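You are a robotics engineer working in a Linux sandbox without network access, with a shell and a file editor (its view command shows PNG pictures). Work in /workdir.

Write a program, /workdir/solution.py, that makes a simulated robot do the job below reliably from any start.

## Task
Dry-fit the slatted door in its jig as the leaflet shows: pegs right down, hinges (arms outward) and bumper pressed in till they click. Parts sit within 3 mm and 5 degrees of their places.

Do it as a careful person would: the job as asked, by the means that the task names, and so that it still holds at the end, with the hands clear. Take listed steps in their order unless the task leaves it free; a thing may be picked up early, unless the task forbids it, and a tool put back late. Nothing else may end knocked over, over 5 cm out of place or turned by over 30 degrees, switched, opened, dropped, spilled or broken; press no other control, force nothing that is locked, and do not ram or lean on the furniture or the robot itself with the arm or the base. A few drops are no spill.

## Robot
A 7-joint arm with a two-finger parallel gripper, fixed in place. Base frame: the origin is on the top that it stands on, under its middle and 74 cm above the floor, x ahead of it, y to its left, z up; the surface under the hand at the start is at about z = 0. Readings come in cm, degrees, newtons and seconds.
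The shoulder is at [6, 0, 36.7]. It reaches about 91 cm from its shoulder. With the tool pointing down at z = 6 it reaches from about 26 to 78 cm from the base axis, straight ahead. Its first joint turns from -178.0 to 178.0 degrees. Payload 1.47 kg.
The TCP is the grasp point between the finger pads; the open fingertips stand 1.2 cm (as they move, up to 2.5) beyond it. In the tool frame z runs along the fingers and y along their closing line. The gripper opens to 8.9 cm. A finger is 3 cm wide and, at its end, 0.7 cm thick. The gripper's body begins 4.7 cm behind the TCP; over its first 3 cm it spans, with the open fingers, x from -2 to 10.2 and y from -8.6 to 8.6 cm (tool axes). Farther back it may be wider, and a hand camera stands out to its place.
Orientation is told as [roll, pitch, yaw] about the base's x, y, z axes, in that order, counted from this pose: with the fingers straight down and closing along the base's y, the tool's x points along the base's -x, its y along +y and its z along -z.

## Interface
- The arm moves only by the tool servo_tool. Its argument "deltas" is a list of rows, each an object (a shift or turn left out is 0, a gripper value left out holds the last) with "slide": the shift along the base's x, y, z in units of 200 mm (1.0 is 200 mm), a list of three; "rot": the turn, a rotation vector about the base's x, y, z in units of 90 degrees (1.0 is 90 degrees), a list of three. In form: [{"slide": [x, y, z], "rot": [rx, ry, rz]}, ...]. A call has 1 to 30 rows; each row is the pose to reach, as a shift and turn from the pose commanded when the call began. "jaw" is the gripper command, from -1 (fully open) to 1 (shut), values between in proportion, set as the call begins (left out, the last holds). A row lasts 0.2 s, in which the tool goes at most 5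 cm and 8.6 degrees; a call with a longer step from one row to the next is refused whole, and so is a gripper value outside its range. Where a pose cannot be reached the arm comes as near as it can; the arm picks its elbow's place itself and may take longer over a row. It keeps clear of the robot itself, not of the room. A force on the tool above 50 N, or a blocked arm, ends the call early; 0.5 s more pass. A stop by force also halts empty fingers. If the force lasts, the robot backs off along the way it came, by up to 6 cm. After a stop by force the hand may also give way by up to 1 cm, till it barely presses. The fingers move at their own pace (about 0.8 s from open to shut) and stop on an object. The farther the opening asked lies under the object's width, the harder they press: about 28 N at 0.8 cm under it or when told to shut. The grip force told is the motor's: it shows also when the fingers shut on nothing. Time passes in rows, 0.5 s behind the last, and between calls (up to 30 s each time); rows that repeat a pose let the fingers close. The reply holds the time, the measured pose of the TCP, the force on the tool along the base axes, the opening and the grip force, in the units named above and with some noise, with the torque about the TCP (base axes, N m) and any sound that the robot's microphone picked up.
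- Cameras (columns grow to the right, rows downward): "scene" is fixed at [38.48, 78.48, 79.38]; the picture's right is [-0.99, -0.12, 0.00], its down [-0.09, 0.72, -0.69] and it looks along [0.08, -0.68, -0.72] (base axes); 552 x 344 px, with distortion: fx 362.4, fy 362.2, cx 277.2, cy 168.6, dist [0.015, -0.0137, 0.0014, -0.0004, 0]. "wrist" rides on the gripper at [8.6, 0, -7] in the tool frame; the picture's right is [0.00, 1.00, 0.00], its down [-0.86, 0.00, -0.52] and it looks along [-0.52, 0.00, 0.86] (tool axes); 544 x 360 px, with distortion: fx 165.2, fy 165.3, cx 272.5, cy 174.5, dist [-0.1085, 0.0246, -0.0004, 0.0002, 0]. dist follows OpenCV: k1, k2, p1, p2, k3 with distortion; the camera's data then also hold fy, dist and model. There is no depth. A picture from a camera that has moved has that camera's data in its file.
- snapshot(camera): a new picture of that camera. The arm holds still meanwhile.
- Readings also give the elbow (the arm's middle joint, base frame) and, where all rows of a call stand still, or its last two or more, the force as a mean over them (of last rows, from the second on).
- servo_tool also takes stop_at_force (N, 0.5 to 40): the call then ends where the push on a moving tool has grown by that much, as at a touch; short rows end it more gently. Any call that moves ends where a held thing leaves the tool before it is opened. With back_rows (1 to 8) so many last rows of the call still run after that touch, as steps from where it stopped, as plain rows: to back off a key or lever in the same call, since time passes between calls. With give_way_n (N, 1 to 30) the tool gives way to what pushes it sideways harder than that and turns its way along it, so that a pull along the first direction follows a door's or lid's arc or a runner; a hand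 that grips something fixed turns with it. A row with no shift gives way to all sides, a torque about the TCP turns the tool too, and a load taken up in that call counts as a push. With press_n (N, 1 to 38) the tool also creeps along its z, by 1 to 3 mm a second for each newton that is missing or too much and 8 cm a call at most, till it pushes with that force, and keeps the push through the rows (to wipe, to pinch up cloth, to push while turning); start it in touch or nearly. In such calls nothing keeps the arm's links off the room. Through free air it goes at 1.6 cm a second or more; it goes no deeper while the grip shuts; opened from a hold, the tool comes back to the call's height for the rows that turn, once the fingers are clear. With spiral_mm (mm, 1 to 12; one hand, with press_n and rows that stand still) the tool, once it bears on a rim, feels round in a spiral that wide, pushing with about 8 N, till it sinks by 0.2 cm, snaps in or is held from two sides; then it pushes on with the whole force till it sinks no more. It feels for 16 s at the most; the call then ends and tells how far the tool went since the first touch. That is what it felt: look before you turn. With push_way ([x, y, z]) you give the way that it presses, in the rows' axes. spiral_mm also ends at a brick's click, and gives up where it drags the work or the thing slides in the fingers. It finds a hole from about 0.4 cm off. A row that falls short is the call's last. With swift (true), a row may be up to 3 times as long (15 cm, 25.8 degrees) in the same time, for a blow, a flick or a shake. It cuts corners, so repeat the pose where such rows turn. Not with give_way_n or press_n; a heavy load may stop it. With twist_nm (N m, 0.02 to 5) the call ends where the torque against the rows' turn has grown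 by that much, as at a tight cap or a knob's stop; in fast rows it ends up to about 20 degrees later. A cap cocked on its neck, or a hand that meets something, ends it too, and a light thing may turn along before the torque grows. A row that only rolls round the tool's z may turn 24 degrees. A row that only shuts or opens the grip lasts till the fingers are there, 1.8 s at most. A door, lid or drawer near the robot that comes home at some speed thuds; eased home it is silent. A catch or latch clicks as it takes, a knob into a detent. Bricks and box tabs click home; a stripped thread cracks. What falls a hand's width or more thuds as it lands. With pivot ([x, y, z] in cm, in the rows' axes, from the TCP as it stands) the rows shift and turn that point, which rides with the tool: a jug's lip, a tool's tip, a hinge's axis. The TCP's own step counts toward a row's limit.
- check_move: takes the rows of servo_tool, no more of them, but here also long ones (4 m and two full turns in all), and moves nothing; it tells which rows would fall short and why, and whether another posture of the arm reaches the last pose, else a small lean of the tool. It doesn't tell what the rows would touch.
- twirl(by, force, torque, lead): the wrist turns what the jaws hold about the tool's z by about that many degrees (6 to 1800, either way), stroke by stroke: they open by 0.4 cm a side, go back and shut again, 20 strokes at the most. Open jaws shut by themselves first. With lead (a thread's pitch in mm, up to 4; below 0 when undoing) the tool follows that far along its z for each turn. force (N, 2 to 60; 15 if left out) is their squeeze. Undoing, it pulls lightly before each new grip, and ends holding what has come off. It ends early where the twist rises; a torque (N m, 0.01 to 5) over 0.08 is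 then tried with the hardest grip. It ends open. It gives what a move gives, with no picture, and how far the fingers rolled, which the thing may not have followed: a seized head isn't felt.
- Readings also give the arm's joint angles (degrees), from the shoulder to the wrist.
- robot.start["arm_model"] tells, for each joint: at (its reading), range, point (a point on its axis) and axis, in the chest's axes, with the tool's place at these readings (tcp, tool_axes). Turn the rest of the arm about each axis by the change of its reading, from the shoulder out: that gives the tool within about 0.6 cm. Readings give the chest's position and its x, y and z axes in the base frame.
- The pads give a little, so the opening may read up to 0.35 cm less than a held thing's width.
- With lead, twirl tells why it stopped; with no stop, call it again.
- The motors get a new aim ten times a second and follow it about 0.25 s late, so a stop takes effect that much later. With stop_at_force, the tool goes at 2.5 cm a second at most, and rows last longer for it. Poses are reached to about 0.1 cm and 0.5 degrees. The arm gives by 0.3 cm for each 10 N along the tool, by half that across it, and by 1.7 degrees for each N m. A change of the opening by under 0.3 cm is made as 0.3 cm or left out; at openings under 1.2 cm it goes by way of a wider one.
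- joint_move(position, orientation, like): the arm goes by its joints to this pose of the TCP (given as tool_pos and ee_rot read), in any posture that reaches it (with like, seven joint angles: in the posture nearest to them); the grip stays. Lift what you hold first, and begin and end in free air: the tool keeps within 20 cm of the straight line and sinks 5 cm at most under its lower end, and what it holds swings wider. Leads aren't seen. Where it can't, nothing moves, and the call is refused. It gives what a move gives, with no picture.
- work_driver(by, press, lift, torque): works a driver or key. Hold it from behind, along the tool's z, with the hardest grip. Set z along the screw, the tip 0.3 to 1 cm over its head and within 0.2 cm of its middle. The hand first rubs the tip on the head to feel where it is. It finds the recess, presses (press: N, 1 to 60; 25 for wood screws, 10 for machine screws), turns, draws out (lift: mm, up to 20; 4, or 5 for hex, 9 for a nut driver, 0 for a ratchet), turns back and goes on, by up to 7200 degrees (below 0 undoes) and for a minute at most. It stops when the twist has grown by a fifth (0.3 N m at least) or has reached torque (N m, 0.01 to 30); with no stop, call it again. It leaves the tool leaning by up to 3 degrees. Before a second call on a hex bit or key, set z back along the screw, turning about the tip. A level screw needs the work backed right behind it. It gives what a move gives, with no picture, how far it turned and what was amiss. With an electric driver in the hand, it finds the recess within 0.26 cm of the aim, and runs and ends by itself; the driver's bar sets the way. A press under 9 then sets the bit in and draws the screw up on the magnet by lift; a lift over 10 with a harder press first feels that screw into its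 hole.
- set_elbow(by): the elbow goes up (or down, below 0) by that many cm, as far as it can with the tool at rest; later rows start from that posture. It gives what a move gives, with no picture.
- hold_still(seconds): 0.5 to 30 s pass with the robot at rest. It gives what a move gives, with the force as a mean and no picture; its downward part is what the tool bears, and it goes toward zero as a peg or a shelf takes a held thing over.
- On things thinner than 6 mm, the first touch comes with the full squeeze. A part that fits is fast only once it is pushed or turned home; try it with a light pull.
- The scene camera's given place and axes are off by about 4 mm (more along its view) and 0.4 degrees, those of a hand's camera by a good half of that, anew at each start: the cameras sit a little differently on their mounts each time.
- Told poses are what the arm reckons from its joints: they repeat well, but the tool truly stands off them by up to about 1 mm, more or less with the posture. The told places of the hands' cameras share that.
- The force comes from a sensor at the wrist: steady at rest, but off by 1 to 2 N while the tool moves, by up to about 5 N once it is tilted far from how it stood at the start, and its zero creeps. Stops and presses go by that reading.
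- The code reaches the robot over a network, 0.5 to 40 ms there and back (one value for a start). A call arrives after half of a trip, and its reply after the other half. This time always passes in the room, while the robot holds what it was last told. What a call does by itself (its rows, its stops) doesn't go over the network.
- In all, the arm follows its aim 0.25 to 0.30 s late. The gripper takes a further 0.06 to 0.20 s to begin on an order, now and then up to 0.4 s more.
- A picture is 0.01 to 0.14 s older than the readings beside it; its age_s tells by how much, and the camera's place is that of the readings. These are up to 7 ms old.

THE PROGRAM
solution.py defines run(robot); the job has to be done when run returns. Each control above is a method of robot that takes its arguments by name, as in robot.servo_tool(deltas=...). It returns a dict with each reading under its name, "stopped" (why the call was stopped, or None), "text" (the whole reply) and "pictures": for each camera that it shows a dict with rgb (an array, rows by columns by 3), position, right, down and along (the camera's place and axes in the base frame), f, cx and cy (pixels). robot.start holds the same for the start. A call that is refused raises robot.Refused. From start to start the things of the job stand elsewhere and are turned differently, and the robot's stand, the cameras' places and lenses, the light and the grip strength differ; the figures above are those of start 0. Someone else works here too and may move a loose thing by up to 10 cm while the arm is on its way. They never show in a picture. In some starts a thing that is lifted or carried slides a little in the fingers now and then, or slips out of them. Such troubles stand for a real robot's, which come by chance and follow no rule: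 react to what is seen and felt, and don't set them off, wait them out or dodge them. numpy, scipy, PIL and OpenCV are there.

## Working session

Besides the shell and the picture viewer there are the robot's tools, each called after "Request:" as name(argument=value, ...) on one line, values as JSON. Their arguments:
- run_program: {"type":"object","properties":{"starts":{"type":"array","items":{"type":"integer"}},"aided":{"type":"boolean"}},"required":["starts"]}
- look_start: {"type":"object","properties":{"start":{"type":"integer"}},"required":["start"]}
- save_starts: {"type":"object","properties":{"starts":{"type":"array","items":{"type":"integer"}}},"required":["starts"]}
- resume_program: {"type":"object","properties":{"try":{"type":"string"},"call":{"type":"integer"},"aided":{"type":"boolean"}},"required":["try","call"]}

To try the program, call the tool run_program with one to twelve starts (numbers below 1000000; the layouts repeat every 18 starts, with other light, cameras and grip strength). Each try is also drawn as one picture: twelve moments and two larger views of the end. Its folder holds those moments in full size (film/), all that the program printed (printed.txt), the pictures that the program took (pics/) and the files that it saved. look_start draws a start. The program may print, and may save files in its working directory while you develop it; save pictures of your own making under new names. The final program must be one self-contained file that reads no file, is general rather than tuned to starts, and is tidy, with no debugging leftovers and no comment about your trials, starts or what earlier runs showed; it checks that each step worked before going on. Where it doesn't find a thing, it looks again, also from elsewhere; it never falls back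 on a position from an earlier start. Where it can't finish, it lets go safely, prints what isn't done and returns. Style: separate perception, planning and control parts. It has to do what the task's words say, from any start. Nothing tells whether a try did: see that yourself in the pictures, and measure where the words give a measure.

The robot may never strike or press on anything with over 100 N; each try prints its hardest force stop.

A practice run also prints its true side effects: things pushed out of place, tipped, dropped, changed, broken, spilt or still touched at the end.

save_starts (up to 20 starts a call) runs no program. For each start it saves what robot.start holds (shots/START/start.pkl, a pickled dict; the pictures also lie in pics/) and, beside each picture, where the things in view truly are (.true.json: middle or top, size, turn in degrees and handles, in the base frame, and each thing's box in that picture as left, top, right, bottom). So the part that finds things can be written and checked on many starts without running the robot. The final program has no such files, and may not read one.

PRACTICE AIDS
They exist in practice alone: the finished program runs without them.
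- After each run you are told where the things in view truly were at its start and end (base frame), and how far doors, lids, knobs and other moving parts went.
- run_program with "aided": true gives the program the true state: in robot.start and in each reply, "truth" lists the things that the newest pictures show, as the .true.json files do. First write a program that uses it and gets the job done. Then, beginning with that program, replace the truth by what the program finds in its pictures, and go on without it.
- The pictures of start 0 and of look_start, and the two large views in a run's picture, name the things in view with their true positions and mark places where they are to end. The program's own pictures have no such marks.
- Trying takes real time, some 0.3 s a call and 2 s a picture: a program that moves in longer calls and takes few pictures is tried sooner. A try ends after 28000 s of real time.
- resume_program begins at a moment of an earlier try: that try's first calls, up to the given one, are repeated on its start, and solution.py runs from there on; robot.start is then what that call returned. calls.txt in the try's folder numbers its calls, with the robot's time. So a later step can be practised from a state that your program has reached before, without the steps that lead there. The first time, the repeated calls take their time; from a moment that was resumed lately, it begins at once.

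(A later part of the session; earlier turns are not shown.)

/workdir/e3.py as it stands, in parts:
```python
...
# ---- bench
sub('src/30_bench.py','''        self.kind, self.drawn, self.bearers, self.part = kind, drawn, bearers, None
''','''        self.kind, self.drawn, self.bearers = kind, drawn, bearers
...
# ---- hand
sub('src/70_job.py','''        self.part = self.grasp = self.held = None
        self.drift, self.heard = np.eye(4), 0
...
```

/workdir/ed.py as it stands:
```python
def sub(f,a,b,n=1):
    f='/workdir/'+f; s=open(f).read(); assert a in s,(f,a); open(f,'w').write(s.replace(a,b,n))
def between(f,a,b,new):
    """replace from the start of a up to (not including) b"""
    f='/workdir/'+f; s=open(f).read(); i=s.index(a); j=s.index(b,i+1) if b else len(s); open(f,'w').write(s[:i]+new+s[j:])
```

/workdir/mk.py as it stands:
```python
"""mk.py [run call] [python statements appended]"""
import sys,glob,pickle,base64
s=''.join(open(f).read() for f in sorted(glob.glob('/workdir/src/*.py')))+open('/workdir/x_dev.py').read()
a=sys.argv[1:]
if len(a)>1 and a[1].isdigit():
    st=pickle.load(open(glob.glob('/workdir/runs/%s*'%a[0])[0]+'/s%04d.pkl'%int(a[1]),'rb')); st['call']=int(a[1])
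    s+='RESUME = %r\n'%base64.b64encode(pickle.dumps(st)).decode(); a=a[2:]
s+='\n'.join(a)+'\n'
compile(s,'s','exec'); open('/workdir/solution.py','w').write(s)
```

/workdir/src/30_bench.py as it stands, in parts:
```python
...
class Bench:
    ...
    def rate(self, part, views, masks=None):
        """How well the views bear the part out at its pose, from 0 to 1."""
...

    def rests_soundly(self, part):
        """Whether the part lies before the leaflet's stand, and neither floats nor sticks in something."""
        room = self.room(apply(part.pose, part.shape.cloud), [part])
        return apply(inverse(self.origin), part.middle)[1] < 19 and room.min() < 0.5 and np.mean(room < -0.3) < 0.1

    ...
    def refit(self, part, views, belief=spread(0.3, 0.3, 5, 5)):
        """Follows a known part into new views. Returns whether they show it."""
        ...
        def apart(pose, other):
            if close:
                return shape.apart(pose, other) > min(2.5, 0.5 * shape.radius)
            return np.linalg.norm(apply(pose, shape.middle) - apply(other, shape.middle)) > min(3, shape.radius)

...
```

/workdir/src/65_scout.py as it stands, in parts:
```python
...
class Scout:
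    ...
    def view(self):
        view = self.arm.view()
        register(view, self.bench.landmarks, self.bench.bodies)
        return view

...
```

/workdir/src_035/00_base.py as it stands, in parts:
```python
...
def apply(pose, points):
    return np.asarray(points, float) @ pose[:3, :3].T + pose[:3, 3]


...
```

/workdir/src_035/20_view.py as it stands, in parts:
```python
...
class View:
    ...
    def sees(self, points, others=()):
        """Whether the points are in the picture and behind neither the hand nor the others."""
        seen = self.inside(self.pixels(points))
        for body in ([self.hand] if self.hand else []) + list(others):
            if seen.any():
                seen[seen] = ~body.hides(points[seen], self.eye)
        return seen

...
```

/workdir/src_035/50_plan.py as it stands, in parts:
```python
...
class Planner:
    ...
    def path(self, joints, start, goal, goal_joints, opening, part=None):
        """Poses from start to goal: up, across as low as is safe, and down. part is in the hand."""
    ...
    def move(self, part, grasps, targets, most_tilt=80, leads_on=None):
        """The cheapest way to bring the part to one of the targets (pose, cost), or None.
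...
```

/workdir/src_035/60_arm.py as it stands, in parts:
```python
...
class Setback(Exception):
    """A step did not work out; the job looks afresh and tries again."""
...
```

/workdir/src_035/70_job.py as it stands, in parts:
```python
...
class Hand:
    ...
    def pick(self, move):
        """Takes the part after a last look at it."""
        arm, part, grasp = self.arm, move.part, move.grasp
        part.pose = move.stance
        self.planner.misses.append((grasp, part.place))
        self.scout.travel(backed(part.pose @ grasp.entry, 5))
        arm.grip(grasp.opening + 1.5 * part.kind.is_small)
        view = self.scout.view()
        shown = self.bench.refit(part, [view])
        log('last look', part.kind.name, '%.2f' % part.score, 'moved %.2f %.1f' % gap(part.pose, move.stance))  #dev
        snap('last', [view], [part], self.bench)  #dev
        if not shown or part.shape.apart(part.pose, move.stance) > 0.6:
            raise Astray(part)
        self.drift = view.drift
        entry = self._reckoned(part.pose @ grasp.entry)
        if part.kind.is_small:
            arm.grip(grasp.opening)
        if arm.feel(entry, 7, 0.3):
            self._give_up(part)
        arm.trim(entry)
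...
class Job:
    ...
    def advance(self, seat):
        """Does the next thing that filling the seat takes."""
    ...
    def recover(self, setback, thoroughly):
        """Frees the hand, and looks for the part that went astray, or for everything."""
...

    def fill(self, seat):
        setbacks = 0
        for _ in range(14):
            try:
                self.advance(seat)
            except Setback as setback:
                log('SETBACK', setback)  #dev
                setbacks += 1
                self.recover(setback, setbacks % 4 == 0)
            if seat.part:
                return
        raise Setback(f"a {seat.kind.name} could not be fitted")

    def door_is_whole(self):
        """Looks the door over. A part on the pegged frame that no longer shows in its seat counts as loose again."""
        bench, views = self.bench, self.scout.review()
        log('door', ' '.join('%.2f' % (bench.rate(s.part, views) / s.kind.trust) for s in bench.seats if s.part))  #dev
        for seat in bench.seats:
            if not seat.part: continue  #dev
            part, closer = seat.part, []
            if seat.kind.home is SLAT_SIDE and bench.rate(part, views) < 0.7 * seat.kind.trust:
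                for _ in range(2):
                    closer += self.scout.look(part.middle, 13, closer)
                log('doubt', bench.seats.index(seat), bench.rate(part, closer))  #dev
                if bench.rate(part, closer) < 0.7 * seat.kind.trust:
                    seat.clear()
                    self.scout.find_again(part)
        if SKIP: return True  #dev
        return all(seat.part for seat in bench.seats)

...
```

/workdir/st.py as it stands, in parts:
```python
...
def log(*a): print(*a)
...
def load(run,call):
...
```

```bash
cd /workdir; cat t73.py; cat x_dev.py; cat ed.py; cat lg.sh
```

```text
from cov import *
for run,call,st in (('028_start63',833,9),('028_start63',708,9)):
    b,pl=setup(run,call,st); V,F=load(run,call)[1:]; p=F[0]; b.adopt([p],V) ; 
    if p in b.parts: b.parts.remove(p)
    how,m,t=trial(b,pl,p); print(rel(b,p),how,m and rel(b,m.target),t)
    if how=='L':
        p.pose=m.target if lean(m.target[:3,2])<100 else shift(*apply(m.target,BUMPER.middle)[:2],1.2)@turn(Z,heading(m.target[:3,2]))@BUMPERS.rests[2]
        how,m,t=trial(b,pl,p); print('  ',how,t)
np.set_printoptions(suppress=True, linewidth=200)
import time as _time, traceback as _tb, warnings as _w
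_w.simplefilter('ignore')
SKIP = (); MAXSET = 4
_log = []; _state = {'n': 0, 'call': 0}
open('log.txt', 'a').close()
def log(*a):
    with open('log.txt', 'a') as f: print(_state['call'], *a, file=f)
    if a[0] == 'SETBACK':
        _state['n'] += 1
        if _state['n'] > MAXSET: raise RuntimeError('too many setbacks')
def ps(p): return '[%.2f %.2f %.2f | %.1f %.1f %.1f]' % (*p[:3, 3], *Rotation.from_matrix(p[:3, :3]).as_euler('xyz', degrees=True))
def brief(bench, parts): return ' '.join('%.2f(%.1f,%.1f,%.1f T%.0f)' % (c.score, *apply(inverse(bench.jig.pose), c.middle), lean(c.pose[:3, 2])) for c in parts)
def extra(arm):
    return [l[:160] for l in arm.reply['text'].split('\n') if l.split(':')[0] not in ('time','tool_pos','ee_rot','contact_force','mean force','torque','grip_width','finger_force','joint angles','elbow','chest position','chest axes') and not l.startswith('joints allow') and not l.startswith('truth')]
def trace(options, n, arm):
    with open('trace.txt', 'a') as f: print(_state['call'], n, options, ps(arm.aim), arm.reply['tool_pos'], arm.force, arm.opening, arm.joints, extra(arm), file=f)
def report(scout):
    b = scout.bench
    log('jig', ps(b.jig.pose), 'mount', ps(scout.arm.mounts['wrist'].pose), [ps(inverse(b.jig.pose) @ x.pose) for x in b.boards])
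    for k in KINDS: log('  ', k.name, brief(b, [p for p in b.parts if p.kind is k]))
def snap(name, views, parts, bench):
    ims = []
    for v in views:
        im = cv2.resize((255 * (v.rgb / 255.) ** .8).astype(np.uint8), None, fx=2, fy=2, interpolation=cv2.INTER_CUBIC)
        for b in parts:
            px = v.outline(b, bench.bodies)[1]
            for u in ((px + .5) * 2 - .5).round().astype(int): im[u[1]:u[1] + 2, u[0]:u[0] + 2] = (0, 255, 0)
        if parts and parts[0].kind.is_small:
            im = cv2.getRectSubPix(im, (300, 300), tuple(np.clip(v.pixels(parts[0].middle) * 2, 0, (1087, 719)).round()))
        ims.append(im[::-1, ::-1, ::-1])
    if ims: cv2.imwrite('s%04d_%s.jpg' % (_state['call'], name.replace(' ', '_')), np.hstack(ims))
    import pickle
    with open('s%04d.pkl' % _state['call'], 'wb') as f:
        pickle.dump(dict(name=name, call=_state['call'], views=[dict(call=v.call, drift=v.drift, tool=v.tool, opening=v.opening) for v in views], mount=_state['mount'].pose, grey=_state['mount'].grey, jig=bench.jig.pose,
                         boards=[(x.shape is SLAT_BOARD, x.pose) for x in bench.boards], parts=[(p.kind.name, p.pose, p.seat and bench.seats.index(p.seat), p.is_level) for p in bench.parts], focus=[(p.kind.name, p.pose) for p in parts]), f)
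class _Counted:
    def __init__(self, robot): self._r, self.start, self.Refused = robot, robot.start, robot.Refused
    def __getattr__(self, name):
        def call(**k):
            _state['call'] += 1
            return getattr(self._r, name)(**k)
        return call
_view = Arm.view
def _view2(self, *a, **k):
    v = _view(self, *a, **k); v.call = _state['call']; _state['mount'] = self.mounts['wrist']; v.opening = self.opening; return v
Arm.view = _view2
RESUME = None
_survey = Scout.survey
def _resume(self):
    if RESUME is None: return _survey(self)
    import pickle, base64
    s = pickle.loads(base64.b64decode(RESUME)); b = self.bench; m = self.arm.mounts['wrist']
    m.pose, m.grey = s['mount'], s['grey']
    b.jig = Body(JIG, s['jig']); b.origin = s['jig']; b.boards = [Body(SLAT_BOARD if k else FRAME_BOARD, p) for k, p in s['boards']]
    K = {k.name: k for k in KINDS}
    for n, p, seat, lev in s['parts']:
        q = Part(K[n], p); q.is_level = lev; q.is_vague = q.kind.is_small and seat is None and not lev; b.parts.append(q)
        if seat is not None: q.seat = b.seats[seat]; q.seat.part = q
    for n, p in s['focus']:
        if b.missing(K[n]) and K[n].is_small: q = Part(K[n], p); q.is_vague = True; b.parts.append(q)
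    _state['call'] = s['call']; _state['mount'] = m
Scout.survey = _resume
STRESS = {}
_fit = Job.fit
def _fit2(self, move, seat):
    k = self.bench.seats.index(seat)
    if not STRESS.get(k): return _fit(self, move, seat)
    STRESS[k] -= 1
    rng, b = np.random.default_rng(_state['call']), self.bench
    for _ in range(20):
        x, y = rng.uniform(18, 41), rng.uniform(-12, 10)
        h = b.ground(np.array([[x, y]]))[0]
        m = self.planner.move(move.part, FROM_ABOVE[seat.kind], [(b.jig.pose @ shift(x, y, h + 2.2) @ turn(Z, a) @ turn(Y, 42), rng.random()) for a in range(0, 360, 45)], 50)
        if m: break
    log('SCATTER %.1f %.1f' % (x, y))
    self.hand.pick(m); self.hand.carry(m.target, 0); self.hand.let_go(); self.scout.find_again(move.part)
    self.fill(seat)
Job.fit = _fit2
_run = run
def run(robot):
    t = _time.time(); c = _time.process_time()
    try: _run(_Counted(robot))
    except Exception: print(_tb.format_exc()[-120:]); log(_tb.format_exc())
    print('calls', _state['call'], 'real %.0f cpu %.0f' % (_time.time() - t, _time.process_time() - c), 'setbacks', open('log.txt').read().count('SETBACK'))
def sub(f,a,b,n=1):
    f='/workdir/'+f; s=open(f).read(); assert a in s,(f,a); open(f,'w').write(s.replace(a,b,n))
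def between(f,a,b,new):
    """replace from the start of a up to (not including) b"""
    f='/workdir/'+f; s=open(f).read(); i=s.index(a); j=s.index(b,i+1) if b else len(s); open(f,'w').write(s[:i]+new+s[j:])
#!/bin/sh
# brief log of a run
for d in /workdir/runs/$1*; do echo "== $d"; grep -v "  push \|last look\|gripped\|in hand\|lowered\|top at\|  home?\| MOVE\|^[0-9]*    \|elbow\| stock \| review \| jig \[\|^  \|^$" $d/log.txt | awk '/DONE/{printf "%s@%s ", $3,$1; n=1; next} /  spiral/{printf "(sp %s) ", $3; n=1; next} / inspect /{ if (++k<=40) {printf "[%s insp %s %s %s] ", $1,$3,$4,$5; n=1}; next} {if(n)print ""; n=0; print substr($0,1,110)}' | head -${2:-40}; echo; done
```

```bash
cd /workdir; cat src/00_base.py src/12_parts.py src/60_arm.py
```

```text
"""Dry-fits the slatted door in its jig: stiles, rails, pegs, slats, hinges, bumper.

Lengths are in cm, angles in degrees, poses are 4 x 4 matrices in the robot's base frame.
The jig's frame has x from the hinge side to the bumper side and y along the stiles.
"""
import contextlib
import functools
import itertools
import re

import cv2
import numpy as np
from scipy.linalg import block_diag
from scipy.spatial import cKDTree
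from scipy.spatial.transform import Rotation

# ======================================================================================
# Geometry
# ======================================================================================

X, Y, Z = np.eye(3)


def unit(v):
    v = np.asarray(v, float)
    return v / np.maximum(np.linalg.norm(v, axis=-1, keepdims=True), 1e-12)


def shift(x=0.0, y=0.0, z=0.0):
    pose = np.eye(4)
    pose[:3, 3] = x, y, z
    return pose


def turn(axis, degrees):
    return twist(np.r_[0, 0, 0, unit(axis) * np.radians(degrees)])


def twist(step):
    """The pose of a shift (first three values) and a rotation vector in radians."""
    pose = shift(*step[:3])
    pose[:3, :3] = cv2.Rodrigues(np.array(step[3:], float))[0]
    return pose


def frame(x_axis, z_axis, origin=(0, 0, 0)):
    """The pose with this z axis whose x axis lies nearest to the given one."""
    z_axis = unit(z_axis)
    y_axis = unit(np.cross(z_axis, x_axis))
    pose = shift(*origin)
    pose[:3, :3] = np.c_[np.cross(y_axis, z_axis), y_axis, z_axis]
    return pose


def inverse(pose):
    result = np.eye(4)
    result[:3, :3] = pose[:3, :3].T
    result[:3, 3] = -pose[:3, :3].T @ pose[:3, 3]
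    return result


def apply(pose, points):
    return np.asarray(points, float) @ pose[:3, :3].T + pose[:3, 3]


def moved(pose, step):
    """The pose shifted and turned about its own origin, along and about the base axes."""
    result = pose.copy()
    result[:3, :3] = twist(step)[:3, :3] @ pose[:3, :3]
    result[:3, 3] += step[:3]
    return result


def difference(pose, start):
    """The step for which moved(start, step) is pose."""
    rotation = Rotation.from_matrix(pose[:3, :3] @ start[:3, :3].T).as_rotvec()
    return np.r_[pose[:3, 3] - start[:3, 3], rotation]


def gap(pose, other):
    """The distance and the angle between two poses."""
    step = difference(pose, other)
    return np.linalg.norm(step[:3]), np.degrees(np.linalg.norm(step[3:]))


def raised(pose, height):
    return shift(z=height) @ pose


def heading(vector):
    return np.degrees(np.arctan2(vector[1], vector[0]))


def lean(vector):
    """The angle between a direction and straight up."""
    return np.degrees(np.arccos(np.clip(unit(vector)[2], -1, 1)))


def either_way(*values):
    return sorted({sign * value for value in values for sign in (1, -1)})


def wrap(degrees):
    return (degrees + 180) % 360 - 180


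SLAT_ROWS = (-8.35, -4.175, 0.0, 4.175, 8.35)
HALF_TURN = turn(Z, 180)


def stile_shape(holes):
    """A stile with its notches toward +x and its laps open upward."""
    boxes = [(-2.5, 2.5, -16, 16, -0.9, -0.3), (-2.5, 1.5, -11.45, 11.45, -0.3, 0.9),
             (-2.5, 2.5, -16, -11.45, -0.3, 0), (-2.5, 2.5, 11.45, 16, -0.3, 0)]
    ends = np.r_[-11.45, np.add.outer(SLAT_ROWS, (-1.05, 1.05)).ravel(), 11.45]
    boxes += [(1.5, 2.5, a, b, -0.3, 0.9) for a, b in ends.reshape(-1, 2)]
    bores = [(0, y, 0.51, -2, 0) for y in (-13.75, 13.75)] + [(*hole, -0.3, 0.9) for hole in holes]
    return Shape(boxes, bores=bores,
                 paint=[("oak", np.r_[patch(-2, 1, -5, 5, 0.9, 1.5), patch(-1.5, 1.5, -15, 15, 0.3, 3)])])


def jig_shape():
    boxes = [(-14, 14, -18, 18, 0, 2), (-6.92, 6.92, -11.42, 11.42, 2, 2.58)]
    for x, y in itertools.product((-1, 1), repeat=2):
        boxes += [(12.08 * x, 13.62 * x, 8.45 * y, 15 * y, 2, 2.62),
                  (4.45 * x, 11.5 * x, 16.08 * y, 17.58 * y, 2, 2.62)]
    fences = np.r_[patch(-12.85, -12.85, 9.5, 14, 2.6), patch(-10.5, -5.5, 16.8, 16.8, 2.6)]
    paint = [("red", fences), ("red", fences * (1, -1, 1)), ("grey", patch(-5, 5, -10, 10, 2.6, 4)),
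             ("fibre", np.r_[patch(-9.5, -9.5, -14, 14, 2, 3), patch(9.5, 9.5, -14, 14, 2, 3)])]
    return Shape(boxes, paint=paint, step=0.4, floor=0.1)


JIG = jig_shape()
HINGE_STILE = stile_shape([(-0.7, y, 1.32) for y in (-7.8, 7.8)])
BUMPER_STILE = stile_shape([(-0.6, 0, 0.52)])
RAIL = Shape([(-12, 12, -2.25, 2.25, 0, 0.9), (-6.95, 6.95, -2.25, 2.25, -0.9, 0)],
             bores=[(x, 0, 0.51, -2, 0.9) for x in (-9.5, 9.5)],
             paint=[("oak", patch(-11, 11, -1.4, 1.4, 0.9, 2))], twins=[HALF_TURN])
SLAT = Shape([(-7.95, 7.95, -1, 1, -0.58, 0.58)], paint=[("walnut", patch(-7.4, 7.4, -0.5, 0.5, 0.6))],
             twins=[HALF_TURN, turn(X, 180), turn(Y, 180)])
PEG = Shape(rounds=[(0, 0, 0.47, -1.8, 1.8)], paint=[("beech", np.outer(np.linspace(-0.3, 1.6, 6), Z))],
            twins=[turn(X, 180)], step=0.15)
HINGE = Shape([(0.48, 1.83, -2.28, 2.28, 0.02, 0.2), (-1.05, 0.18, -0.62, 0.62, 0.1, 5.03),
               (-1.42, -1.2, -1.54, 1.54, 2.78, 4.42)], [(0, 0, 1.2, -0.95, 0.12)],
              circles=[((1.13, y, 0.24), Z, 0.31) for y in (-1.73, 1.73)]
              + [((0.28, 0, z), X, 0.33) for z in (2.48, 4.26)],
              paint=[("steel", np.r_[patch(1.2, 1.2, -1.2, 1.2, 0.2, 0.6), [(-0.4, 0, z) for z in (1.5, 3, 4.5, 5)]])],
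              step=0.15)
BUMPER = Shape(rounds=[(0, 0, 0.78, 0.02, 0.98), (0, 0, 0.44, -0.86, 0.02)],
               paint=[("black", np.concatenate([patch(-0.3, 0.3, -0.3, 0.3, z, 0.3) for z in (0.35, 0.7)]
                                               + [patch(-0.1, 0.1, -0.1, 0.1, z, 0.2) for z in (-0.65, -0.5, -0.35)]))],
               step=0.12)
SLAT_BOARD = Shape([(-13, 13, -16, 16, 0, 1.2), (-12, 4, -6, -3, 1.2, 2.5), (-11, 12, -14.5, -8.5, 1.2, 2.5)],
                   bores=[(x, -4.5, 0.53, 1.2, 2.5) for x in (-10, -6, -2, 2)]
                   + [(x, -11.5, radius, 1.2, 2.5) for x, radius in ((-7.5, 1.35), (1.5, 1.35), (9, 0.55))],
                   paint=[("green", np.r_[patch(-12, 12, -7.2, -7.2, 1.2, 2), patch(6, 12, -6, -2, 1.2, 2)]),
                          ("fibre", np.r_[patch(-10, 11, -14, -9, 2.5, 3), patch(-11, 3, -5.5, -3.5, 2.5, 2)])],
                   step=0.4, floor=0.1)
FRAME_BOARD = Shape([(-14.5, 14.5, -17, 17, 0, 1.2)], paint=[("green", patch(-14, 14, -16.5, 16.5, 1.2, 1.5))],
                    twins=[HALF_TURN], step=0.4, floor=0.1)
ROBOT_STAND = Solid([(-16, 14, -13, 21.5, 6.5, 10)], [(6, 0, 6.5, 10, 44), (0, 0, 10, 0, 7), (-12, 16, 4, 10, 100)])


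class Body:
    """A shape at a pose."""

    def __init__(self, shape, pose):
        self.shape, self.pose = shape, pose

    @property
    def place(self):
        return self.pose[:3, 3]

    def distance(self, points, within=3.0):
        """Each point's distance from the body; told only roughly where it is over within."""
        local = apply(inverse(self.pose), points)
        result = np.maximum(self.shape.low - local, local - self.shape.high).max(1)
        near = result < within
        if near.any():
            result[near] = self.shape.distance(local[near])
        return result

    def hides(self, points, eye):
        back = inverse(self.pose)
        return self.shape.hides(apply(back, points), apply(back, eye))


def finger_reach(opening):
    """How far the fingertips stand beyond the TCP at this opening."""
    return float(np.interp(opening, (0, 1, 2, 3.5, 5, 6, 7, 8, 8.9),
                           (2.43, 2.49, 2.51, 2.46, 2.3, 2.12, 1.88, 1.56, 1.22)))


# ======================================================================================
# Control: the arm and the gripper
# ======================================================================================

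class Setback(Exception):
    """A step did not work out; the job looks afresh and tries again."""


class Arm:
    """Moves the tool. pose is where it is read to be, aim is where it was last told to be."""

    def __init__(self, robot):
        self.robot, self.kinematics = robot, Kinematics(robot.start)
        self.mounts = {"wrist": Mount(), "scene": Mount()}
        self.sounds = []
        self._read(robot.start)
        self.aim, self.rest = self.pose, self.force
        self.camera, self.pictures = np.eye(4), 0

    def _read(self, reply):
        self.reply = reply  #dev
        self.stopped = reply["stopped"]
        self.pose = shift(*reply["tool_pos"])
        self.pose[:3, :3] = Rotation.from_euler("xyz", reply["ee_rot"], degrees=True).as_matrix()
        self.pose = self.pose @ FINGERS_DOWN
        self.joints, self.opening, self.elbow = np.array(reply["joint angles"]), reply["grip_width"], reply["elbow"][2]
        self.force = np.array(reply.get("mean force", reply["contact_force"]))
        self.sounds += re.findall(r"snap|click|pop|thud", " ".join(re.findall(r"heard.*", reply["text"])))

    def view(self, camera="wrist"):
        """A new picture, once the arm has settled. The hand is in free air, so the force then counts as none."""
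        self._read(self.robot.hold_still(seconds=0.5))
        picture, self.rest = self.robot.snapshot(camera=camera)["pictures"][camera], self.force
        if camera != "wrist":
            return View(picture, self.mounts[camera])
        self.pictures += 1
        seen = inverse(self.pose) @ camera_pose(picture)
        self.camera = moved(self.camera, difference(seen, self.camera) / self.pictures)
        self.pose = camera_pose(picture) @ inverse(self.camera)
        return View(picture, self.mounts[camera], self.pose, self.opening)

    def _rows(self, poses):
        steps = [difference(pose, self.aim) for pose in poses]
        return [{"slide": (step[:3] / 20).tolist(), "rot": (step[3:] / (np.pi / 2)).tolist()} for step in steps]

    def _servo(self, poses, **options):
        """Runs up to 30 rows, and keeps track of the aim that the robot holds. Returns whether they all ran."""
        start = self.aim
        try:
            self._read(self.robot.servo_tool(deltas=self._rows(poses), **options))
        except self.robot.Refused as refusal:
            raise Setback("a move was refused") from refusal
        self.aim, load = poses[-1], np.linalg.norm(self.force - self.rest)
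        trace(options, len(poses), self)  #dev
        off, askew = gap(self.pose, self.aim)
        ran = not self.stopped and off < 1.6 + 0.05 * load and askew < 6
        if not ran:
            way = unit(poses[-1][:3, 3] - start[:3, 3])
            self.aim = shift(*(way * (way @ (self.pose[:3, 3] - self.aim[:3, 3])))) @ self.aim
        off, askew = gap(self.pose, self.aim)
        if (not ran or load < 3) and (off > 0.3 or askew > 1.2):
            self.aim = self.pose
        elif ran and load < 3:
            step = difference(self.pose, self.aim)
            self.aim = moved(self.aim, 0.6 * np.r_[step[:3] * (off > 0.13), step[3:] * (askew > 0.7)])
        return ran

    def follow(self, waypoints, pace=3.5, **options):
        """Goes through the poses at up to pace cm a row. Returns whether it got to the last."""
        waypoints = list(waypoints)
        while waypoints:
            poses, last = [], self.aim
            while waypoints and len(poses) < 30:
                (distance, angle), step = gap(waypoints[0], last), difference(waypoints[0], last)
                count = int(np.ceil(max(distance / pace, angle / 8) - 1e-6))
                poses += [moved(last, step * k / count) for k in range(1, count + 1)]
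                if len(poses) <= 30:
                    last = waypoints.pop(0)
            if poses and not self._servo(poses[:30], **options):
                return False
        return True

    def line(self, goal, pace=3.5, **options):
        return self.follow([goal], pace, **options)

    def feel(self, goal, force=4.0, pace=0.1):
        """Goes slowly toward the goal. Returns whether it touched something on the way."""
        return not self.line(goal, pace, stop_at_force=force)

    def trim(self, goal):
        """Takes up what the tool stands off the goal, if that is more than the joints' play."""
        if gap(self.pose, goal)[0] > 0.1:
            self._servo([shift(*0.6 * (goal - self.pose)[:3, 3]) @ self.aim])

    def grip(self, opening):
        self._servo([self.aim], jaw=float(np.clip(1 - 2 * opening / FULLY_OPEN, -1, 1)))

    def press(self, force, rows=5, **options):
        """Pushes straight down with a force. The aim creeps meanwhile, so it is taken up afresh."""
        start = self.pose
        self._servo([self.aim] * rows, press_n=force, push_way=[0, 0, -1], **options)
        self.aim = self.pose
        return start[2, 3] - self.pose[2, 3]

    def push(self, most):
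        """Pushes down harder step by step, till it hears something or reaches the force, and eases off.
        The arm yields outward under the load, so the aim is led inward to keep the push straight.
        Returns the height at which it ended."""
        start, rest, heard = self.aim, self.force, len(self.sounds)
        inward = -unit(self.kinematics.outward(self.pose[:3, 3]))
        for _ in range(30):
            force = self.force - rest
            if force[2] > most or len(self.sounds) > heard:
                break
            down = np.clip(0.04 * (most + 1 - force[2]), 0.05, 0.25)
            if not self._servo([shift(*(down * (0.5 * inward - Z) + 0.015 * force * (1, 1, 0))) @ self.aim]):
                break
            log('    push', (self.pose - start)[:3, 3].round(2), (self.force - rest).round(1), self.reply['torque'], self.sounds[heard:])  #dev
        height = self.pose[2, 3]
        self.line(shift(*(self.pose - start)[:3, 3]) @ start, 0.6)
        return height

    def raise_elbow(self):
        with contextlib.suppress(self.robot.Refused):
            self._read(self.robot.set_elbow(by=25))

    def repose(self, goal, joints):
        """Goes to the goal by the joints, ending in the given posture. Returns whether it did."""
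        angles = Rotation.from_matrix((goal @ FINGERS_DOWN)[:3, :3]).as_euler("xyz", degrees=True)
        try:
            self._read(self.robot.joint_move(position=goal[:3, 3].tolist(), orientation=angles.tolist(),
                                             like=joints.tolist()))
        except self.robot.Refused:
            return False
        arrived = not self.stopped and gap(self.pose, goal)[0] < 0.5
        self.aim = goal if arrived else self.pose
        return arrived
```

```bash
cd /workdir; cat src/45_room.py src/48_grasps.py src/50_plan.py
```

```text
FULLY_OPEN = 8.9
WRIST_CAMERA = np.array([8.6, 0, -7])
HAND_BODY = np.concatenate([box_points((-2.2, 2.2, -6, 6, -8, -4.7), 1.5),
                            box_points((-3.9, 3.9, -6.4, 6.4, -16, -7.7), 2),
                            box_points((6.8, 10.3, -1.8, 1.8, -10, -5), 1.2),
                            box_points((-6.8, -4, -2, 2, -15, -9.5), 2),
                            box_points((-4.6, 4.6, -4.6, 4.6, -30, -16), 3.1)])


@functools.lru_cache(maxsize=None)
def finger_points(opening):
    """Points on the fingers and their links, in the tool's frame."""
    tip, half = finger_reach(opening), opening / 2
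    one = np.concatenate([box_points((-1.5, 1.5, half, half + 0.7, tip - 3.6, tip), 0.6),
                          box_points((-1.1, 1.1, half + 0.7, half + 1.2, tip - 3.6, tip - 0.72), 0.8),
                          box_points((-1.9, 1.9, half + 0.4, half + 2.0, tip - 5.8, tip - 3.9), 1.3),
                          box_points((-2, 2, half, 5.6 + 0.34 * opening, -7.7, min(-4.7, tip - 6)), 1.4)])
    return np.r_[one, one * (1, -1, 1)]


def hand_points(opening):
    return np.r_[HAND_BODY, finger_points(opening)]


class Grasp:
    """A way to take a part: the tool comes to entry (in the part's frame) with that opening,
    and once it has shut to width the part stands at held (in the tool's frame)."""

    def __init__(self, entry, opening, held, width, cost):
        self.entry, self.opening, self.held, self.width, self.cost = entry, opening, held, width, cost

    def is_like(self, other):
        _, closing, way = (self.entry[:3, :3] * other.entry[:3, :3]).sum(0)
        return min(abs(closing), way) > 0.97 and gap(self.entry, other.entry)[0] < 1.5


def grasps_of(shape, closings, spots, pitches, depths, asides=(0,), rolls=(0,), spare=0.65):
    """Grasps whose fingertips go a depth past a spot, pitched about the closing line from the part's top
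    (from its -x side, if they close on its ends) and set aside along their width.
    With a roll the fingers come askew about the part's z axis and turn the part as they shut."""
    skin, grasps = shape.skin(0.7 * shape.step), []

    def between(tips, margin):
        local = apply(inverse(tips), skin)
        return local[(np.abs(local[:, 0]) < 1.5 + margin) & (local[:, 2] < margin)]

    def tool_at(tips, points, width):
        return tips @ shift(0, (points[:, 1].min() + points[:, 1].max()) / 2, -finger_reach(width))

    for closing, spot, pitch, depth, aside in itertools.product(closings, spots, pitches, depths, asides):
        way = apply(turn(closing, pitch), X if closing[2] else -Z)
        tips = frame(np.cross(closing, way), way, spot) @ shift(aside, 0, depth)
        sure, maybe = between(tips, -0.1), between(tips, 0.15)
        if len(sure) < 4 or np.ptp(maybe[:, 1]) - np.ptp(sure[:, 1]) > 0.1 or sure[:, 2].min() < -5:
            continue
        width = np.ptp(sure[:, 1])
        faces = [sure[np.abs(sure[:, 1] - side) < 0.05] for side in (sure[:, 1].min(), sure[:, 1].max())]
        bearing = min(np.ptp(face[:, ::2], axis=0).sum() for face in faces)
        cost = (2 / (0.2 + bearing) + 0.1 * np.linalg.norm((spot - shape.middle)[:2]) + 0.2 * abs(aside)
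                + 0.025 * min(abs(pitch), 30) + (spare < 0.4))
        for roll, flip in itertools.product(rolls, (np.eye(4), HALF_TURN)):
            askew = shift(*spot) @ turn(Z, roll) @ inverse(shift(*spot)) @ tips
            swept = between(askew, 0.15)
            grasps.append(Grasp(tool_at(askew, swept, width) @ flip, np.ptp(swept[:, 1]) + 2 * spare,
                                inverse(tool_at(tips, sure, width) @ flip), width, cost + 0.025 * abs(roll)))
    return grasps


def stile_grasps(shape):
    return grasps_of(shape, [X], [(0, y, 0.9) for y in either_way(0, 2.09, 4.18, 6.26)], either_way(0, 15), (0.95, 0.6))


FROM_ABOVE = {
    HINGE_STILES: stile_grasps(HINGE_STILE),
    BUMPER_STILES: stile_grasps(BUMPER_STILE),
    RAILS: grasps_of(RAIL, [Y], [(x, 0, 0.9) for x in either_way(0, 2, 4)], either_way(0, 15), (0.95, 0.6)),
    SLATS: grasps_of(SLAT, [Y], [(x, 0, 0.58) for x in either_way(0, 2.5, 4.8)], either_way(0, 15), (0.85, 0.5),
                     spare=0.55),
    PEGS: grasps_of(PEG, [Y], [(0, 0, 1.8)], either_way(0, 10, 20), (1.4, 1.0)),
    HINGES: grasps_of(HINGE, [X, Y], [(-0.5, 0, 5.03)], either_way(0, 15, 25), (2.1,)),
    BUMPERS: (grasps_of(BUMPER, [Y], [(0, 0, 0.98)], either_way(0, 10), (0.72, 0.5))
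              + grasps_of(BUMPER, [Y], [(0, 0, 0.98)], either_way(22), (0.6, 0.45), either_way(1))),
}
FROM_THE_SIDE = {
    PEGS: (grasps_of(PEG, [Y], [(0, 0, z) for z in (0, 0.8, 1.5)], either_way(30, 45, 60, 90),
                     (-0.9, -0.6, -0.3, 0, 0.25))
           + grasps_of(PEG, [Z], [(0, 0, 0)], [0], (0.25, 0), either_way(0, 1.0, 1.3))
           + grasps_of(PEG, [Y], [(0, 0, z) for z in either_way(0, 1.5)], [90], (0.25,), spare=0.25)),
    HINGES: (grasps_of(HINGE, [X, Y], [(-0.45, 0, 3.6)], either_way(35, 45, 55, 65, 75, 90, 105),
                       (-0.75, -0.5, -0.25, 0.1, 0.5, 0.9), rolls=either_way(0, 12, 24), spare=0.5)
             + grasps_of(HINGE, [Z], [(0, 0, 0)], either_way(180, 168, 156, 144), (-0.45, -0.65), either_way(0, 0.8),
                         spare=0.5)),
    BUMPERS: (grasps_of(BUMPER, [Y], [(0, 0, 0.5)], either_way(26, 30), (0.18, 0.11, 0.04), either_way(0.8, 0.9))
              + grasps_of(BUMPER, [Y], [(0, 0, 0.5)], either_way(60, 75, 90, 105, 120, 135), (0.55, 0.35, 0.2),
                          either_way(0, 0.9, 1.4), spare=0.45)
              + grasps_of(BUMPER, [Y], [(0, 0, 0.5)], either_way(170, 180), (0.3, 0.05), either_way(0.9))
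              + grasps_of(BUMPER, [Z], [(0, 0, 0)], [0], (0.55, 0.3), either_way(0, 0.6, 1.1))
              + grasps_of(BUMPER, [Y], [(0, 0, 0.5)], [90], (0.35,), either_way(0, 0.6, 1.3), spare=0.22)
              + grasps_of(BUMPER, [Z], [(0, 0, 0)], [0], (0.3, -0.2), either_way(0, 0.6, 1.3), spare=0.22)
              + grasps_of(BUMPER, [Z], [(0, 0, 0.5)], [0], (-0.35, -0.5))),
}


def sagging(poses, first, last, is_clear):
    """A level way, lowered wherever there is room, but not under the heights of its ends."""
    heights = np.array([pose[2, 3] for pose in poses])
    spare = heights - np.linspace(first, last, len(poses))
    for k, pose in enumerate(poses):
        blocked = (drop for drop in np.arange(1, spare[k] + 1) if not is_clear(raised(pose, -drop)))
        spare[k] = next(blocked, spare[k] + 1) - 1
    steps = np.maximum(np.abs(np.subtract.outer(*[np.arange(len(poses))] * 2)) - 1, 0)
    return [raised(pose, -drop) for pose, drop in zip(poses, np.maximum((spare + 2 * steps).min(1), 0))]


class Move:
    """A planned pick and place: the part taken as standing at stance, and set down at target."""

    def __init__(self, part, grasp, stance, target, cost):
        self.part, self.grasp, self.stance, self.target, self.cost = part, grasp, stance, target, cost


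class Planner:
    """Chooses where to look from, how to take a part, and which way to go.
    It shuns the grasps that have missed at a place, and the rakes that have left a part there."""

    def __init__(self, kinematics, bench):
        self.kinematics, self.bench = kinematics, bench
        self.misses, self.rakes = [], []

    def posture(self, tool):
        """The joints for a pose of the tool, if it is within reach and the arm keeps off everything."""
        joints = self.kinematics.posture(tool)
        if joints is None or self.bench.jig is None:
            return joints
        places = self.kinematics.chain(joints)[1][2:6]
        links = np.concatenate([np.linspace(a, b, 6) for a, b in zip(places, places[1:])])
        return joints if self.bench.room(links, self.bench.bodies).min() > 7 else None

    def lookout(self, point, height, now, earlier=()):
        """A pose of the tool that shows the point from about that high, unlike the earlier views."""
        options = []
        for facing, ahead, aside in itertools.product(range(0, 360, 30), (-0.1, 0.15, 0.45), either_way(0, 0.45, 0.9)):
            spun = turn(Z, heading(self.bench.jig.pose[:3, 0]) + facing)
            ray = apply(spun, (ahead, aside, -1))
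            cost = 3 * (ahead - 0.15) ** 2 + aside ** 2 + 0.25 * (1 + spun[:3, 0] @ now[:3, 0])
            for view in earlier:
                cost += 1.2 * np.exp(-(np.linalg.norm(unit(ray) - unit(point - view.eye)) / 0.4) ** 2)
                cost += 0.4 * max(0, -spun[:3, 0] @ view.tool[:3, 0]) ** 2
            for more in (0, 3, 7):
                tool = shift(*(point - (height + more) * ray)) @ spun @ FINGERS_DOWN @ shift(*-WRIST_CAMERA)
                options.append((cost + 0.15 * more, tool))
        hand = hand_points(FULLY_OPEN)
        for _, tool in sorted(options, key=lambda option: option[0]):
            joints = self.posture(tool) if self.bench.room(apply(tool, hand)).min() > 1.5 else None
            if joints is not None and joints[3] < 171:
                return tool
        return None

    def ascent(self, end, height):
        """Poses from an end of a path up to a height. Near the robot they first lead away from its stand."""
        rise, out = max(0, height - end[2, 3]), self.kinematics.outward(end[:3, 3])
        aside = min(rise, 3) * (np.linalg.norm(out) < 30)
        clear = shift(*(aside * (unit(out) + Z))) @ end
        return [clear, raised(clear, rise - aside)]

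    def path(self, joints, start, goal, goal_joints, opening, part=None):
        """Poses from start to goal: up, across as low as is safe, and down. part is in the hand."""
        def is_clear(*poses):
            swept = np.concatenate([apply(pose, points) for pose in poses])
            return swept[:, 2].min() > floor and self.bench.room(swept, [part]).min() > margin

        points, margin, floor = hand_points(opening), 1.5, 9.5
        if part:
            points = np.r_[points, apply(inverse(start) @ part.pose, part.shape.cloud)]
            margin, floor = 1.0, 6.2 if any(map(self.bench.missing, KINDS)) else 3.0 if part.kind.is_small else 4.5
        lowest = min(start[2, 3], goal[2, 3])
        for height in lowest + np.array([0, 1, 2, 3, 4.5, 6, 8, 11, 15, 20]):
            up, down = self.ascent(start, height), self.ascent(goal, height)[::-1]
            across = [up[1], *self.kinematics.route(joints, up[1], down[0], goal_joints)]
            if is_clear(*across):
                break
        if part and part.kind.is_small:
            across = sagging(across, up[0][2, 3], down[1][2, 3], is_clear)
        return [up[0], *across, down[1], goal]

    def _tightness(self, tool, grasp, part, at, least=0.08):
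        """What it costs to come in or go out with the open hand around the part; None where there is no room."""
        fingers = finger_points(round(grasp.opening, 1))
        body = apply(tool, np.r_[HAND_BODY, fingers[fingers[:, 2] < -1.5]])
        if body[:, 2].min() < 0.5 or not self.kinematics.spans(tool):
            return None
        near = np.r_[finger_points(round(grasp.width, 1)), fingers, fingers - 1.5 * Z, fingers - 3.5 * Z]
        room = self.bench.room(apply(tool, near[near[:, 2] > -4]), [part]).min()
        if room < least:
            return None
        far = min(self.bench.room(body, [part]).min(), Body(part.shape, at).distance(body).min())
        joints = self.posture(tool) if far > 0.5 else None
        if joints is None or self.posture(backed(tool, 5)) is None:
            return None
        return 2 * max(0, 0.3 - room) + 0.5 * max(0, 1.2 - far) + 0.03 * max(0, 15 - self.kinematics.slack(joints))

    def stances(self, part):
        """The poses that the part may be taken to stand at, with their costs."""
        if not part.shape.is_round:
            return [(part.pose, 0)]
        axis = part.pose[:3, 2]
        if lean(axis) < 25 or lean(axis) > 155:
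            axis = axis * np.sign(axis[2]) if len(part.shape.twins) > 1 else axis
            upright = frame(self.bench.jig.pose[:3, 0], axis, part.place)
            return [(upright @ turn(Z, spin), 0) for spin in (0, 90, 45, 135)]
        return [(frame(-Z, axis, part.place) @ twin @ turn(Z, roll), abs(roll) / 20)
                for twin in part.shape.twins for roll in either_way(0, 18, 36)]

    def move(self, part, grasps, targets, most_tilt=80, leads_on=None):
        """The cheapest way to bring the part to one of the targets (pose, cost), or None.
        leads_on tells, by a target's number, whether it is of any use."""
        def end(grasp, k):
            return targets[k][0] @ inverse(grasp.held)

        def can_turn_to(grasp, k):
            key = k, *grasp.held[:3, :3].round(2).flat
            if key not in reached:
                tool = end(grasp, k)
                reached[key] = apply(tool, HAND_BODY)[:, 2].min() > 0 and self.posture(tool) is not None
            return reached[key]

        best, tried, reached = None, 0, {}
        failed = [grasp for grasp, place in self.misses if grasp in grasps and np.linalg.norm(place - part.place) < 2]
        ways = [(grasp.cost + cost + sum(map(grasp.is_like, failed)), grasp, stance)
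                for grasp in grasps for stance, cost in self.stances(part)
                if lean(-(stance @ grasp.entry)[:3, 2]) < 70]
        downward, useful = np.array([target[2, :3] for target, _ in targets]), np.ones(len(targets), bool)
        for least, grasp, stance in sorted(ways, key=lambda way: way[0]):
            if tried > 24 or best and (least > best.cost or tried > 8):
                break
            tool = stance @ grasp.entry
            fitting = np.flatnonzero(useful & (-downward @ grasp.held[2, :3] > np.cos(np.radians(most_tilt))))
            taking = self._tightness(tool, grasp, part, stance) if len(fitting) else None
            if taking is None:
                continue
            ends = sorted((targets[k][1] + self._strain(end(grasp, k), tool), k) for k in fitting)
            for cost, k in itertools.islice(((cost, k) for cost, k in ends if can_turn_to(grasp, k)), 12):
                leaving = self._tightness(end(grasp, k), grasp, part, targets[k][0])
                if leaving is not None and leads_on:
                    useful[k] = leads_on(k)
                if leaving is not None and useful[k]:
                    tried += 1
                    cost += least + taking + leaving
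                    if not best or cost < best.cost:
                        best = Move(part, grasp, stance, targets[k][0], cost)
                    break
        return best

    def _strain(self, tool, before):
        """What a pose of the tool costs: fingers that point back at the robot, and turning on the way."""
        out = unit(self.kinematics.outward(tool[:3, 3]))
        return 0.5 * (np.linalg.norm(tool[:2, 2]) - tool[:3, 2] @ out) + gap(tool, before)[1] / 600

    def into_seat(self, part, seat):
        pose = seat.pose(self.bench.jig)
        if part.shape.is_round:
            targets = [(pose @ turn(Z, spin), 0.2 * (spin % 90 > 0)) for spin in range(0, 360, 45)]
        else:
            targets = [(pose @ twin, 0) for twin in part.shape.twins if twin[2, 2] > 0]
        return self.move(part, FROM_ABOVE[part.kind], targets)

    def prod(self, spot, now, part):
        """The tool's pose for pressing the shut fingertips straight down on a spot of the part."""
        for pitch, spin in itertools.product((0, 10, 20), (0, 90, -90, 180, 45, -45, 135, -135)):
            tool = tool_pose(spot, heading(np.cross(Z, now[:3, 1])) + 180 + spin) @ shift(z=-finger_reach(0))
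            out = self.kinematics.outward(spot)
            tool = shift(*spot) @ turn(np.cross(Z, out), pitch) @ shift(*-spot) @ tool
            if self.bench.room(apply(tool, hand_points(0)), [part]).min() > 0.3 and self.posture(tool) is not None:
                return tool
        return None

    def free_spots(self, part):
        """On each board the two open places that are handiest for the arm, with what it costs to go there."""
        chosen, disc = [], patch(-1, 1, -1, 1, 0, 0.25) * (part.shape.radius + 2.5)
        for board in self.bench.boards:
            spots = [spot for spot in apply(board.pose, patch(-7, 7, -9, 9, 1.2, 3.5))
                     if self.bench.room(spot + disc + Z, [part]).min() > 0.9]
            spots.sort(key=lambda spot: abs(np.linalg.norm(self.kinematics.outward(spot)) - 48)
                       + 0.2 * np.linalg.norm(spot - part.place))
            chosen += spots[:1] + [spot for spot in spots if np.linalg.norm(spot - spots[0]) > 8][:1]
        return [(spot, np.linalg.norm(spot - part.place) / 60) for spot in chosen]

    def stand_up(self, part, spots):
        """A move that stands a lying part on its foot at one of the spots."""
        targets = [(shift(*spot) @ turn(Z, spin) @ part.kind.rests[0], cost)
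                   for spot, cost in spots for spin in range(0, 360, 30)]
        return spots and self.move(part, FROM_THE_SIDE[part.kind], targets, 66)

    def lay_out(self, part, spots):
        """A move that lays a part at one of the spots, turned so that it can be stood up from there.
        A bumper that stands on its head is let go leaning so far that it tips onto its side."""
        @functools.lru_cache(maxsize=None)
        def can_stand_up(number):
            place, bed, _ = beds[number]
            for wobble in either_way(6):
                lies, part.pose = part.pose, place @ turn(Z, wobble) @ bed
                sequel, part.pose = self.stand_up(part, spots), lies
                if not sequel:
                    return False
            return True

        beds = [(shift(*spot) @ turn(Z, heading(self.kinematics.outward(spot)) + off), bed,
                 cost + abs(abs(off) - 90) / 400 + lean(bed[:3, 2]) / 40)
                for spot, cost in spots for bed in part.kind.beds
                for off in range(-180, 180, 15 if part.kind is BUMPERS else 45)]
        tipping = part.kind is BUMPERS and lean(part.pose[:3, 2]) > 150
        rolls = (UPRIGHT, HALF_TURN) if part.shape.is_round else (UPRIGHT,)
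        targets = [(place @ (resting(BUMPER, turn(Y, 118)) if tipping else bed) @ roll, cost)
                   for place, bed, cost in beds for roll in rolls]
        plan = functools.partial(self.move, part, FROM_THE_SIDE[part.kind], targets, 66 if tipping else 58)
        return beds and (plan(lambda k: can_stand_up(k // len(rolls))) or plan())

    def rake(self, part):
        """The tool's pose for setting the shut fingertips behind a part that is hemmed in,
        and the way to push it into the open; None if there is no such way."""
        def room(points, way):
            swept = points + np.linspace(0, 1, 2 + int(2 * np.linalg.norm(way)))[:, None, None] * way
            return self.bench.room(swept.reshape(-1, 3), [part]).min()

        floor, pushes = apply(part.pose, part.shape.cloud)[:, 2].min(), []
        middle, tips = np.r_[part.middle[:2], floor + 0.4], finger_points(0)[finger_points(0)[:, 2] > -0.5]
        around = middle + patch(-1, 1, -1, 1, 0.4, 0.2) * (part.shape.radius + 1.5, part.shape.radius + 1.5, 1)
        for facing, length in itertools.product(range(0, 360, 15), (2, 3.5, 5.5, 8, 11, 15)):
            spun = turn(Z, heading(self.bench.jig.pose[:3, 0]) + facing)
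            way = length * spun[:3, 0]
            before, after = np.abs(apply(inverse(self.bench.origin), np.array([middle, middle + way]))[:, 1])
            if after < max(15, before + 0.1) and room(middle[None], way) > 0.2:
                hemmed = np.mean(self.bench.room(around + way, [part]) < 0.3)
                far = abs(np.linalg.norm(self.kinematics.outward(middle + way)) - 48)
                repeats = sum(np.linalg.norm(middle - spot) < 1.5 and unit(way) @ unit(other) > 0.9
                              for spot, other in self.rakes)
                pushes.append((10 * hemmed + 0.06 * length + 0.02 * far + 3 * repeats, spun, way))
        for _, spun, way in sorted(pushes, key=lambda push: push[0]):
            for up, spin, back, aside in itertools.product((-0.1, 0.1, 0.25), (90, 0), (1.7, 2.3, 2.9, 3.7),
                                                           (0, -0.35, 0.35, -0.7, 0.7)):
                tool = backed(shift(*middle) @ spun @ shift(-back, aside, up) @ turn(Z, spin) @ FINGERS_DOWN,
                              finger_reach(0))
                stroke = way + (back - 1.5) * spun[:3, 0]
                if part.distance(apply(tool, tips)).min() < 0.2 or room(apply(tool, tips), stroke) < 0.05:
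                    continue
                for tool in (tool, tool @ HALF_TURN):
                    if (room(apply(tool, HAND_BODY), stroke) > 0.5
                            and all(self.posture(end) is not None for end in (tool, shift(*stroke) @ tool))):
                        self.rakes.append((middle, way))
                        return tool, stroke
        return None

    def drag(self, part):
        """The tool's pose for pressing the shut fingertips on a far part, and the way to draw it nearer."""
        top = part.shape.high[2] * Z
        long = np.eye(3)[np.argmax(part.shape.high)]
        for pitch, along in itertools.product((0, 15, 25, 32, 40, 48), (0, 2.5, -2.5, 5, -5)):
            spot = apply(part.pose, top + along * long)
            out = self.kinematics.outward(spot)
            tool = tool_pose(spot, heading(-out), -pitch) @ shift(1.5 * (pitch > 0), 0, -finger_reach(0))
            way = -unit(out) * np.clip(np.linalg.norm(out) - 66, 5, 16)
            if self.posture(tool) is not None and self.posture(backed(tool, 3)) is not None:
                cloud = apply(part.pose, part.shape.cloud)
                others = [other for other in self.bench.parts if other is not part] + [self.bench.jig]
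                for share in (1, 0.75, 0.5, 0.3):
                    swept = np.concatenate([cloud + step * way for step in np.linspace(0.2, share, 5)])
                    if all(other.distance(swept).min() > 0.7 for other in others):
                        return tool, share * way
        return None
```

```bash
cd /workdir; python3 - <<'E'
from ed import *
sub('src/70_job.py','''        shown = self.bench.refit(part, [view])
        log('last look\'''','''        shown = self.bench.is_hidden(part, view) | self.bench.refit(part, [view])
        log('last look\'''')
sub('src/30_bench.py','''    def rests_soundly(self, part):''','''    def is_hidden(self, part, view):
        """Whether a small part lies mostly behind other things, so that the view tells little of it."""
        others = [body for body in self.bodies if body is not part]
        return part.kind.is_small and view.sees(apply(part.pose, part.shape.cloud), others).mean() < 0.45

    def rests_soundly(self, part):''')
between('src/70_job.py','    def fill(self, seat):','    def door_is_whole','''    def fill(self, seat):
        """Works at the seat till it is filled, within a limit to the steps and to the setbacks."""
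        steps = setbacks = 0
        while not seat.part:
            steps += 1
            if steps > 26 or setbacks > 12:
                raise Setback(f"a {seat.kind.name} could not be fitted")
            try:
                self.advance(seat)
            except Setback as setback:
                log('SETBACK', setback)  #dev
                setbacks += 1
                self.recover(setback, setbacks % 4 == 0)

''')
sub('src/70_job.py','''                if not seat.part:
                    self.fill(seat)
''','''                self.fill(seat)
''')
E
grep -n "sees(" t7*.py | head; python3 fin.py /tmp/fin.py; cat st.py; ls runs | tail -8
```

```text
undefined set() 2325 lines
from dv import *
def log(*a): print(*a)
def brief(bench, parts): return ' '.join('%.2f(%.1f,%.1f,%.1f T%.0f)' % (c.score, *apply(inverse(bench.jig.pose), c.middle), lean(c.pose[:3, 2])) for c in parts)
def picmap(run):
    calls=[l.split() for l in open(run+'/calls.txt')]
    snaps=[int(c[0]) for c in calls if len(c)>3 and c[3]=='snapshot']
    files=sorted((f for f in glob.glob(run+'/pics/*.png') if not os.path.basename(f).startswith('000')),key=lambda f:int(os.path.basename(f).split('_')[0]))
    return dict(zip(snaps[-len(files):],files))
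def load(run,call):
    run=glob.glob('/workdir/runs/%s*'%run)[0]; pm=picmap(run)
    s=pickle.load(open(run+'/s%04d.pkl'%call,'rb'))
    m=Mount(); m.pose,m.grey=s['mount'],s['grey']
    b=Bench(); b.jig=Body(JIG,s['jig']); b.origin=s['jig']; b.boards=[Body(SLAT_BOARD if k else FRAME_BOARD,p) for k,p in s['boards']]
    K={k.name:k for k in KINDS}
    for n,p,seat,lev in s['parts']:
        q=Part(K[n],p); q.is_level=lev; b.parts.append(q)
        if seat is not None: q.seat=b.seats[seat]; q.seat.part=q
    focus=[next((q for q in b.parts if np.allclose(q.pose,p)),None) or Part(K[n],p) for n,p in s['focus']]
    V=[]
    for v in s['views']:
        off=next(k for k in (0,sum(1 for l in open(run+'/log.txt') if 'no swing' in l and int(l.split()[0])<=v['call'])) if all(u['call']-k in pm for u in s['views']))
        w=View(loadpic(pm[v['call']-off]),m,v['tool'],v['opening']); w.drift=v['drift']; V.append(w)
    return b,V,focus
def rel(b,p): return ps(inverse(b.jig.pose)@(p.pose if hasattr(p,'pose') else p))
034_start1024
034_start121
035_start128
035_start130
035_start131
035_start133
035_start139
035_start142
```

```bash
cd /workdir; python3 - <<'E'
from ed import *
sub('src/70_job.py','''        shown = self.bench.is_hidden(part, view) | self.bench.refit(part, [view])
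''','''        plausible = self.bench.refit(part, [view]) or self.bench.is_hidden(part, view)
''')
sub('src/70_job.py','''        if not shown or part.shape.apart(part.pose, move.stance) > 0.6:''','''        if not plausible or part.shape.apart(part.pose, move.stance) > 0.6:''')
E
cat > t74.py <<'E'
from st import *
for run in ('035_start130','035_start128'):
    out=[]
    for f in sorted(glob.glob('/workdir/runs/%s/s*_last.jpg'%run)):
        call=int(os.path.basename(f)[1:5])
        try: b,V,F=load(run,call)
        except Exception as e: continue
        p=F[0]
        if p.kind.is_small:
            o=[x for x in b.bodies if x is not p]
            out.append('%d %s %.2f %.2f'%(call,p.kind.name,V[0].sees(apply(p.pose,p.shape.cloud),o).mean(),b.rate(p,V)))
    print(run,' | '.join(out))
E
python3 mk.py 'MAXSET=16'; python3 t74.py
```

```text
035_start130 170 peg 0.60 0.40 | 206 peg 0.60 0.52 | 229 peg 0.60 0.50 | 256 peg 0.60 0.50 | 469 hinge 0.84 0.49 | 524 hinge 1.00 0.50 | 555 hinge 1.00 0.56 | 1647 hinge 1.00 0.50 | 1679 hinge 1.00 0.58 | 1744 bumper 1.00 0.67 | 1773 bumper 1.00 0.87 | 1845 bumper 0.36 0.17 | 1960 bumper 1.00 0.41 | 1988 bumper 1.00 0.88 | 2016 bumper 1.00 1.08
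035_start128 191 peg 0.60 0.41 | 214 peg 0.60 0.40 | 237 peg 0.90 0.49 | 262 peg 0.60 0.50 | 296 peg 0.60 0.50 | 325 peg 0.88 0.64 | 356 peg 0.90 0.63 | 531 hinge 0.84 0.41 | 623 hinge 1.00 0.66 | 655 hinge 1.00 0.54 | 687 hinge 0.93 0.48 | 706 hinge 0.97 0.51 | 733 hinge 0.96 0.50 | 763 hinge 1.00 0.53 | 833 bumper 1.00 0.41 | 863 bumper 1.00 0.78 | 892 bumper 1.00 1.04
```

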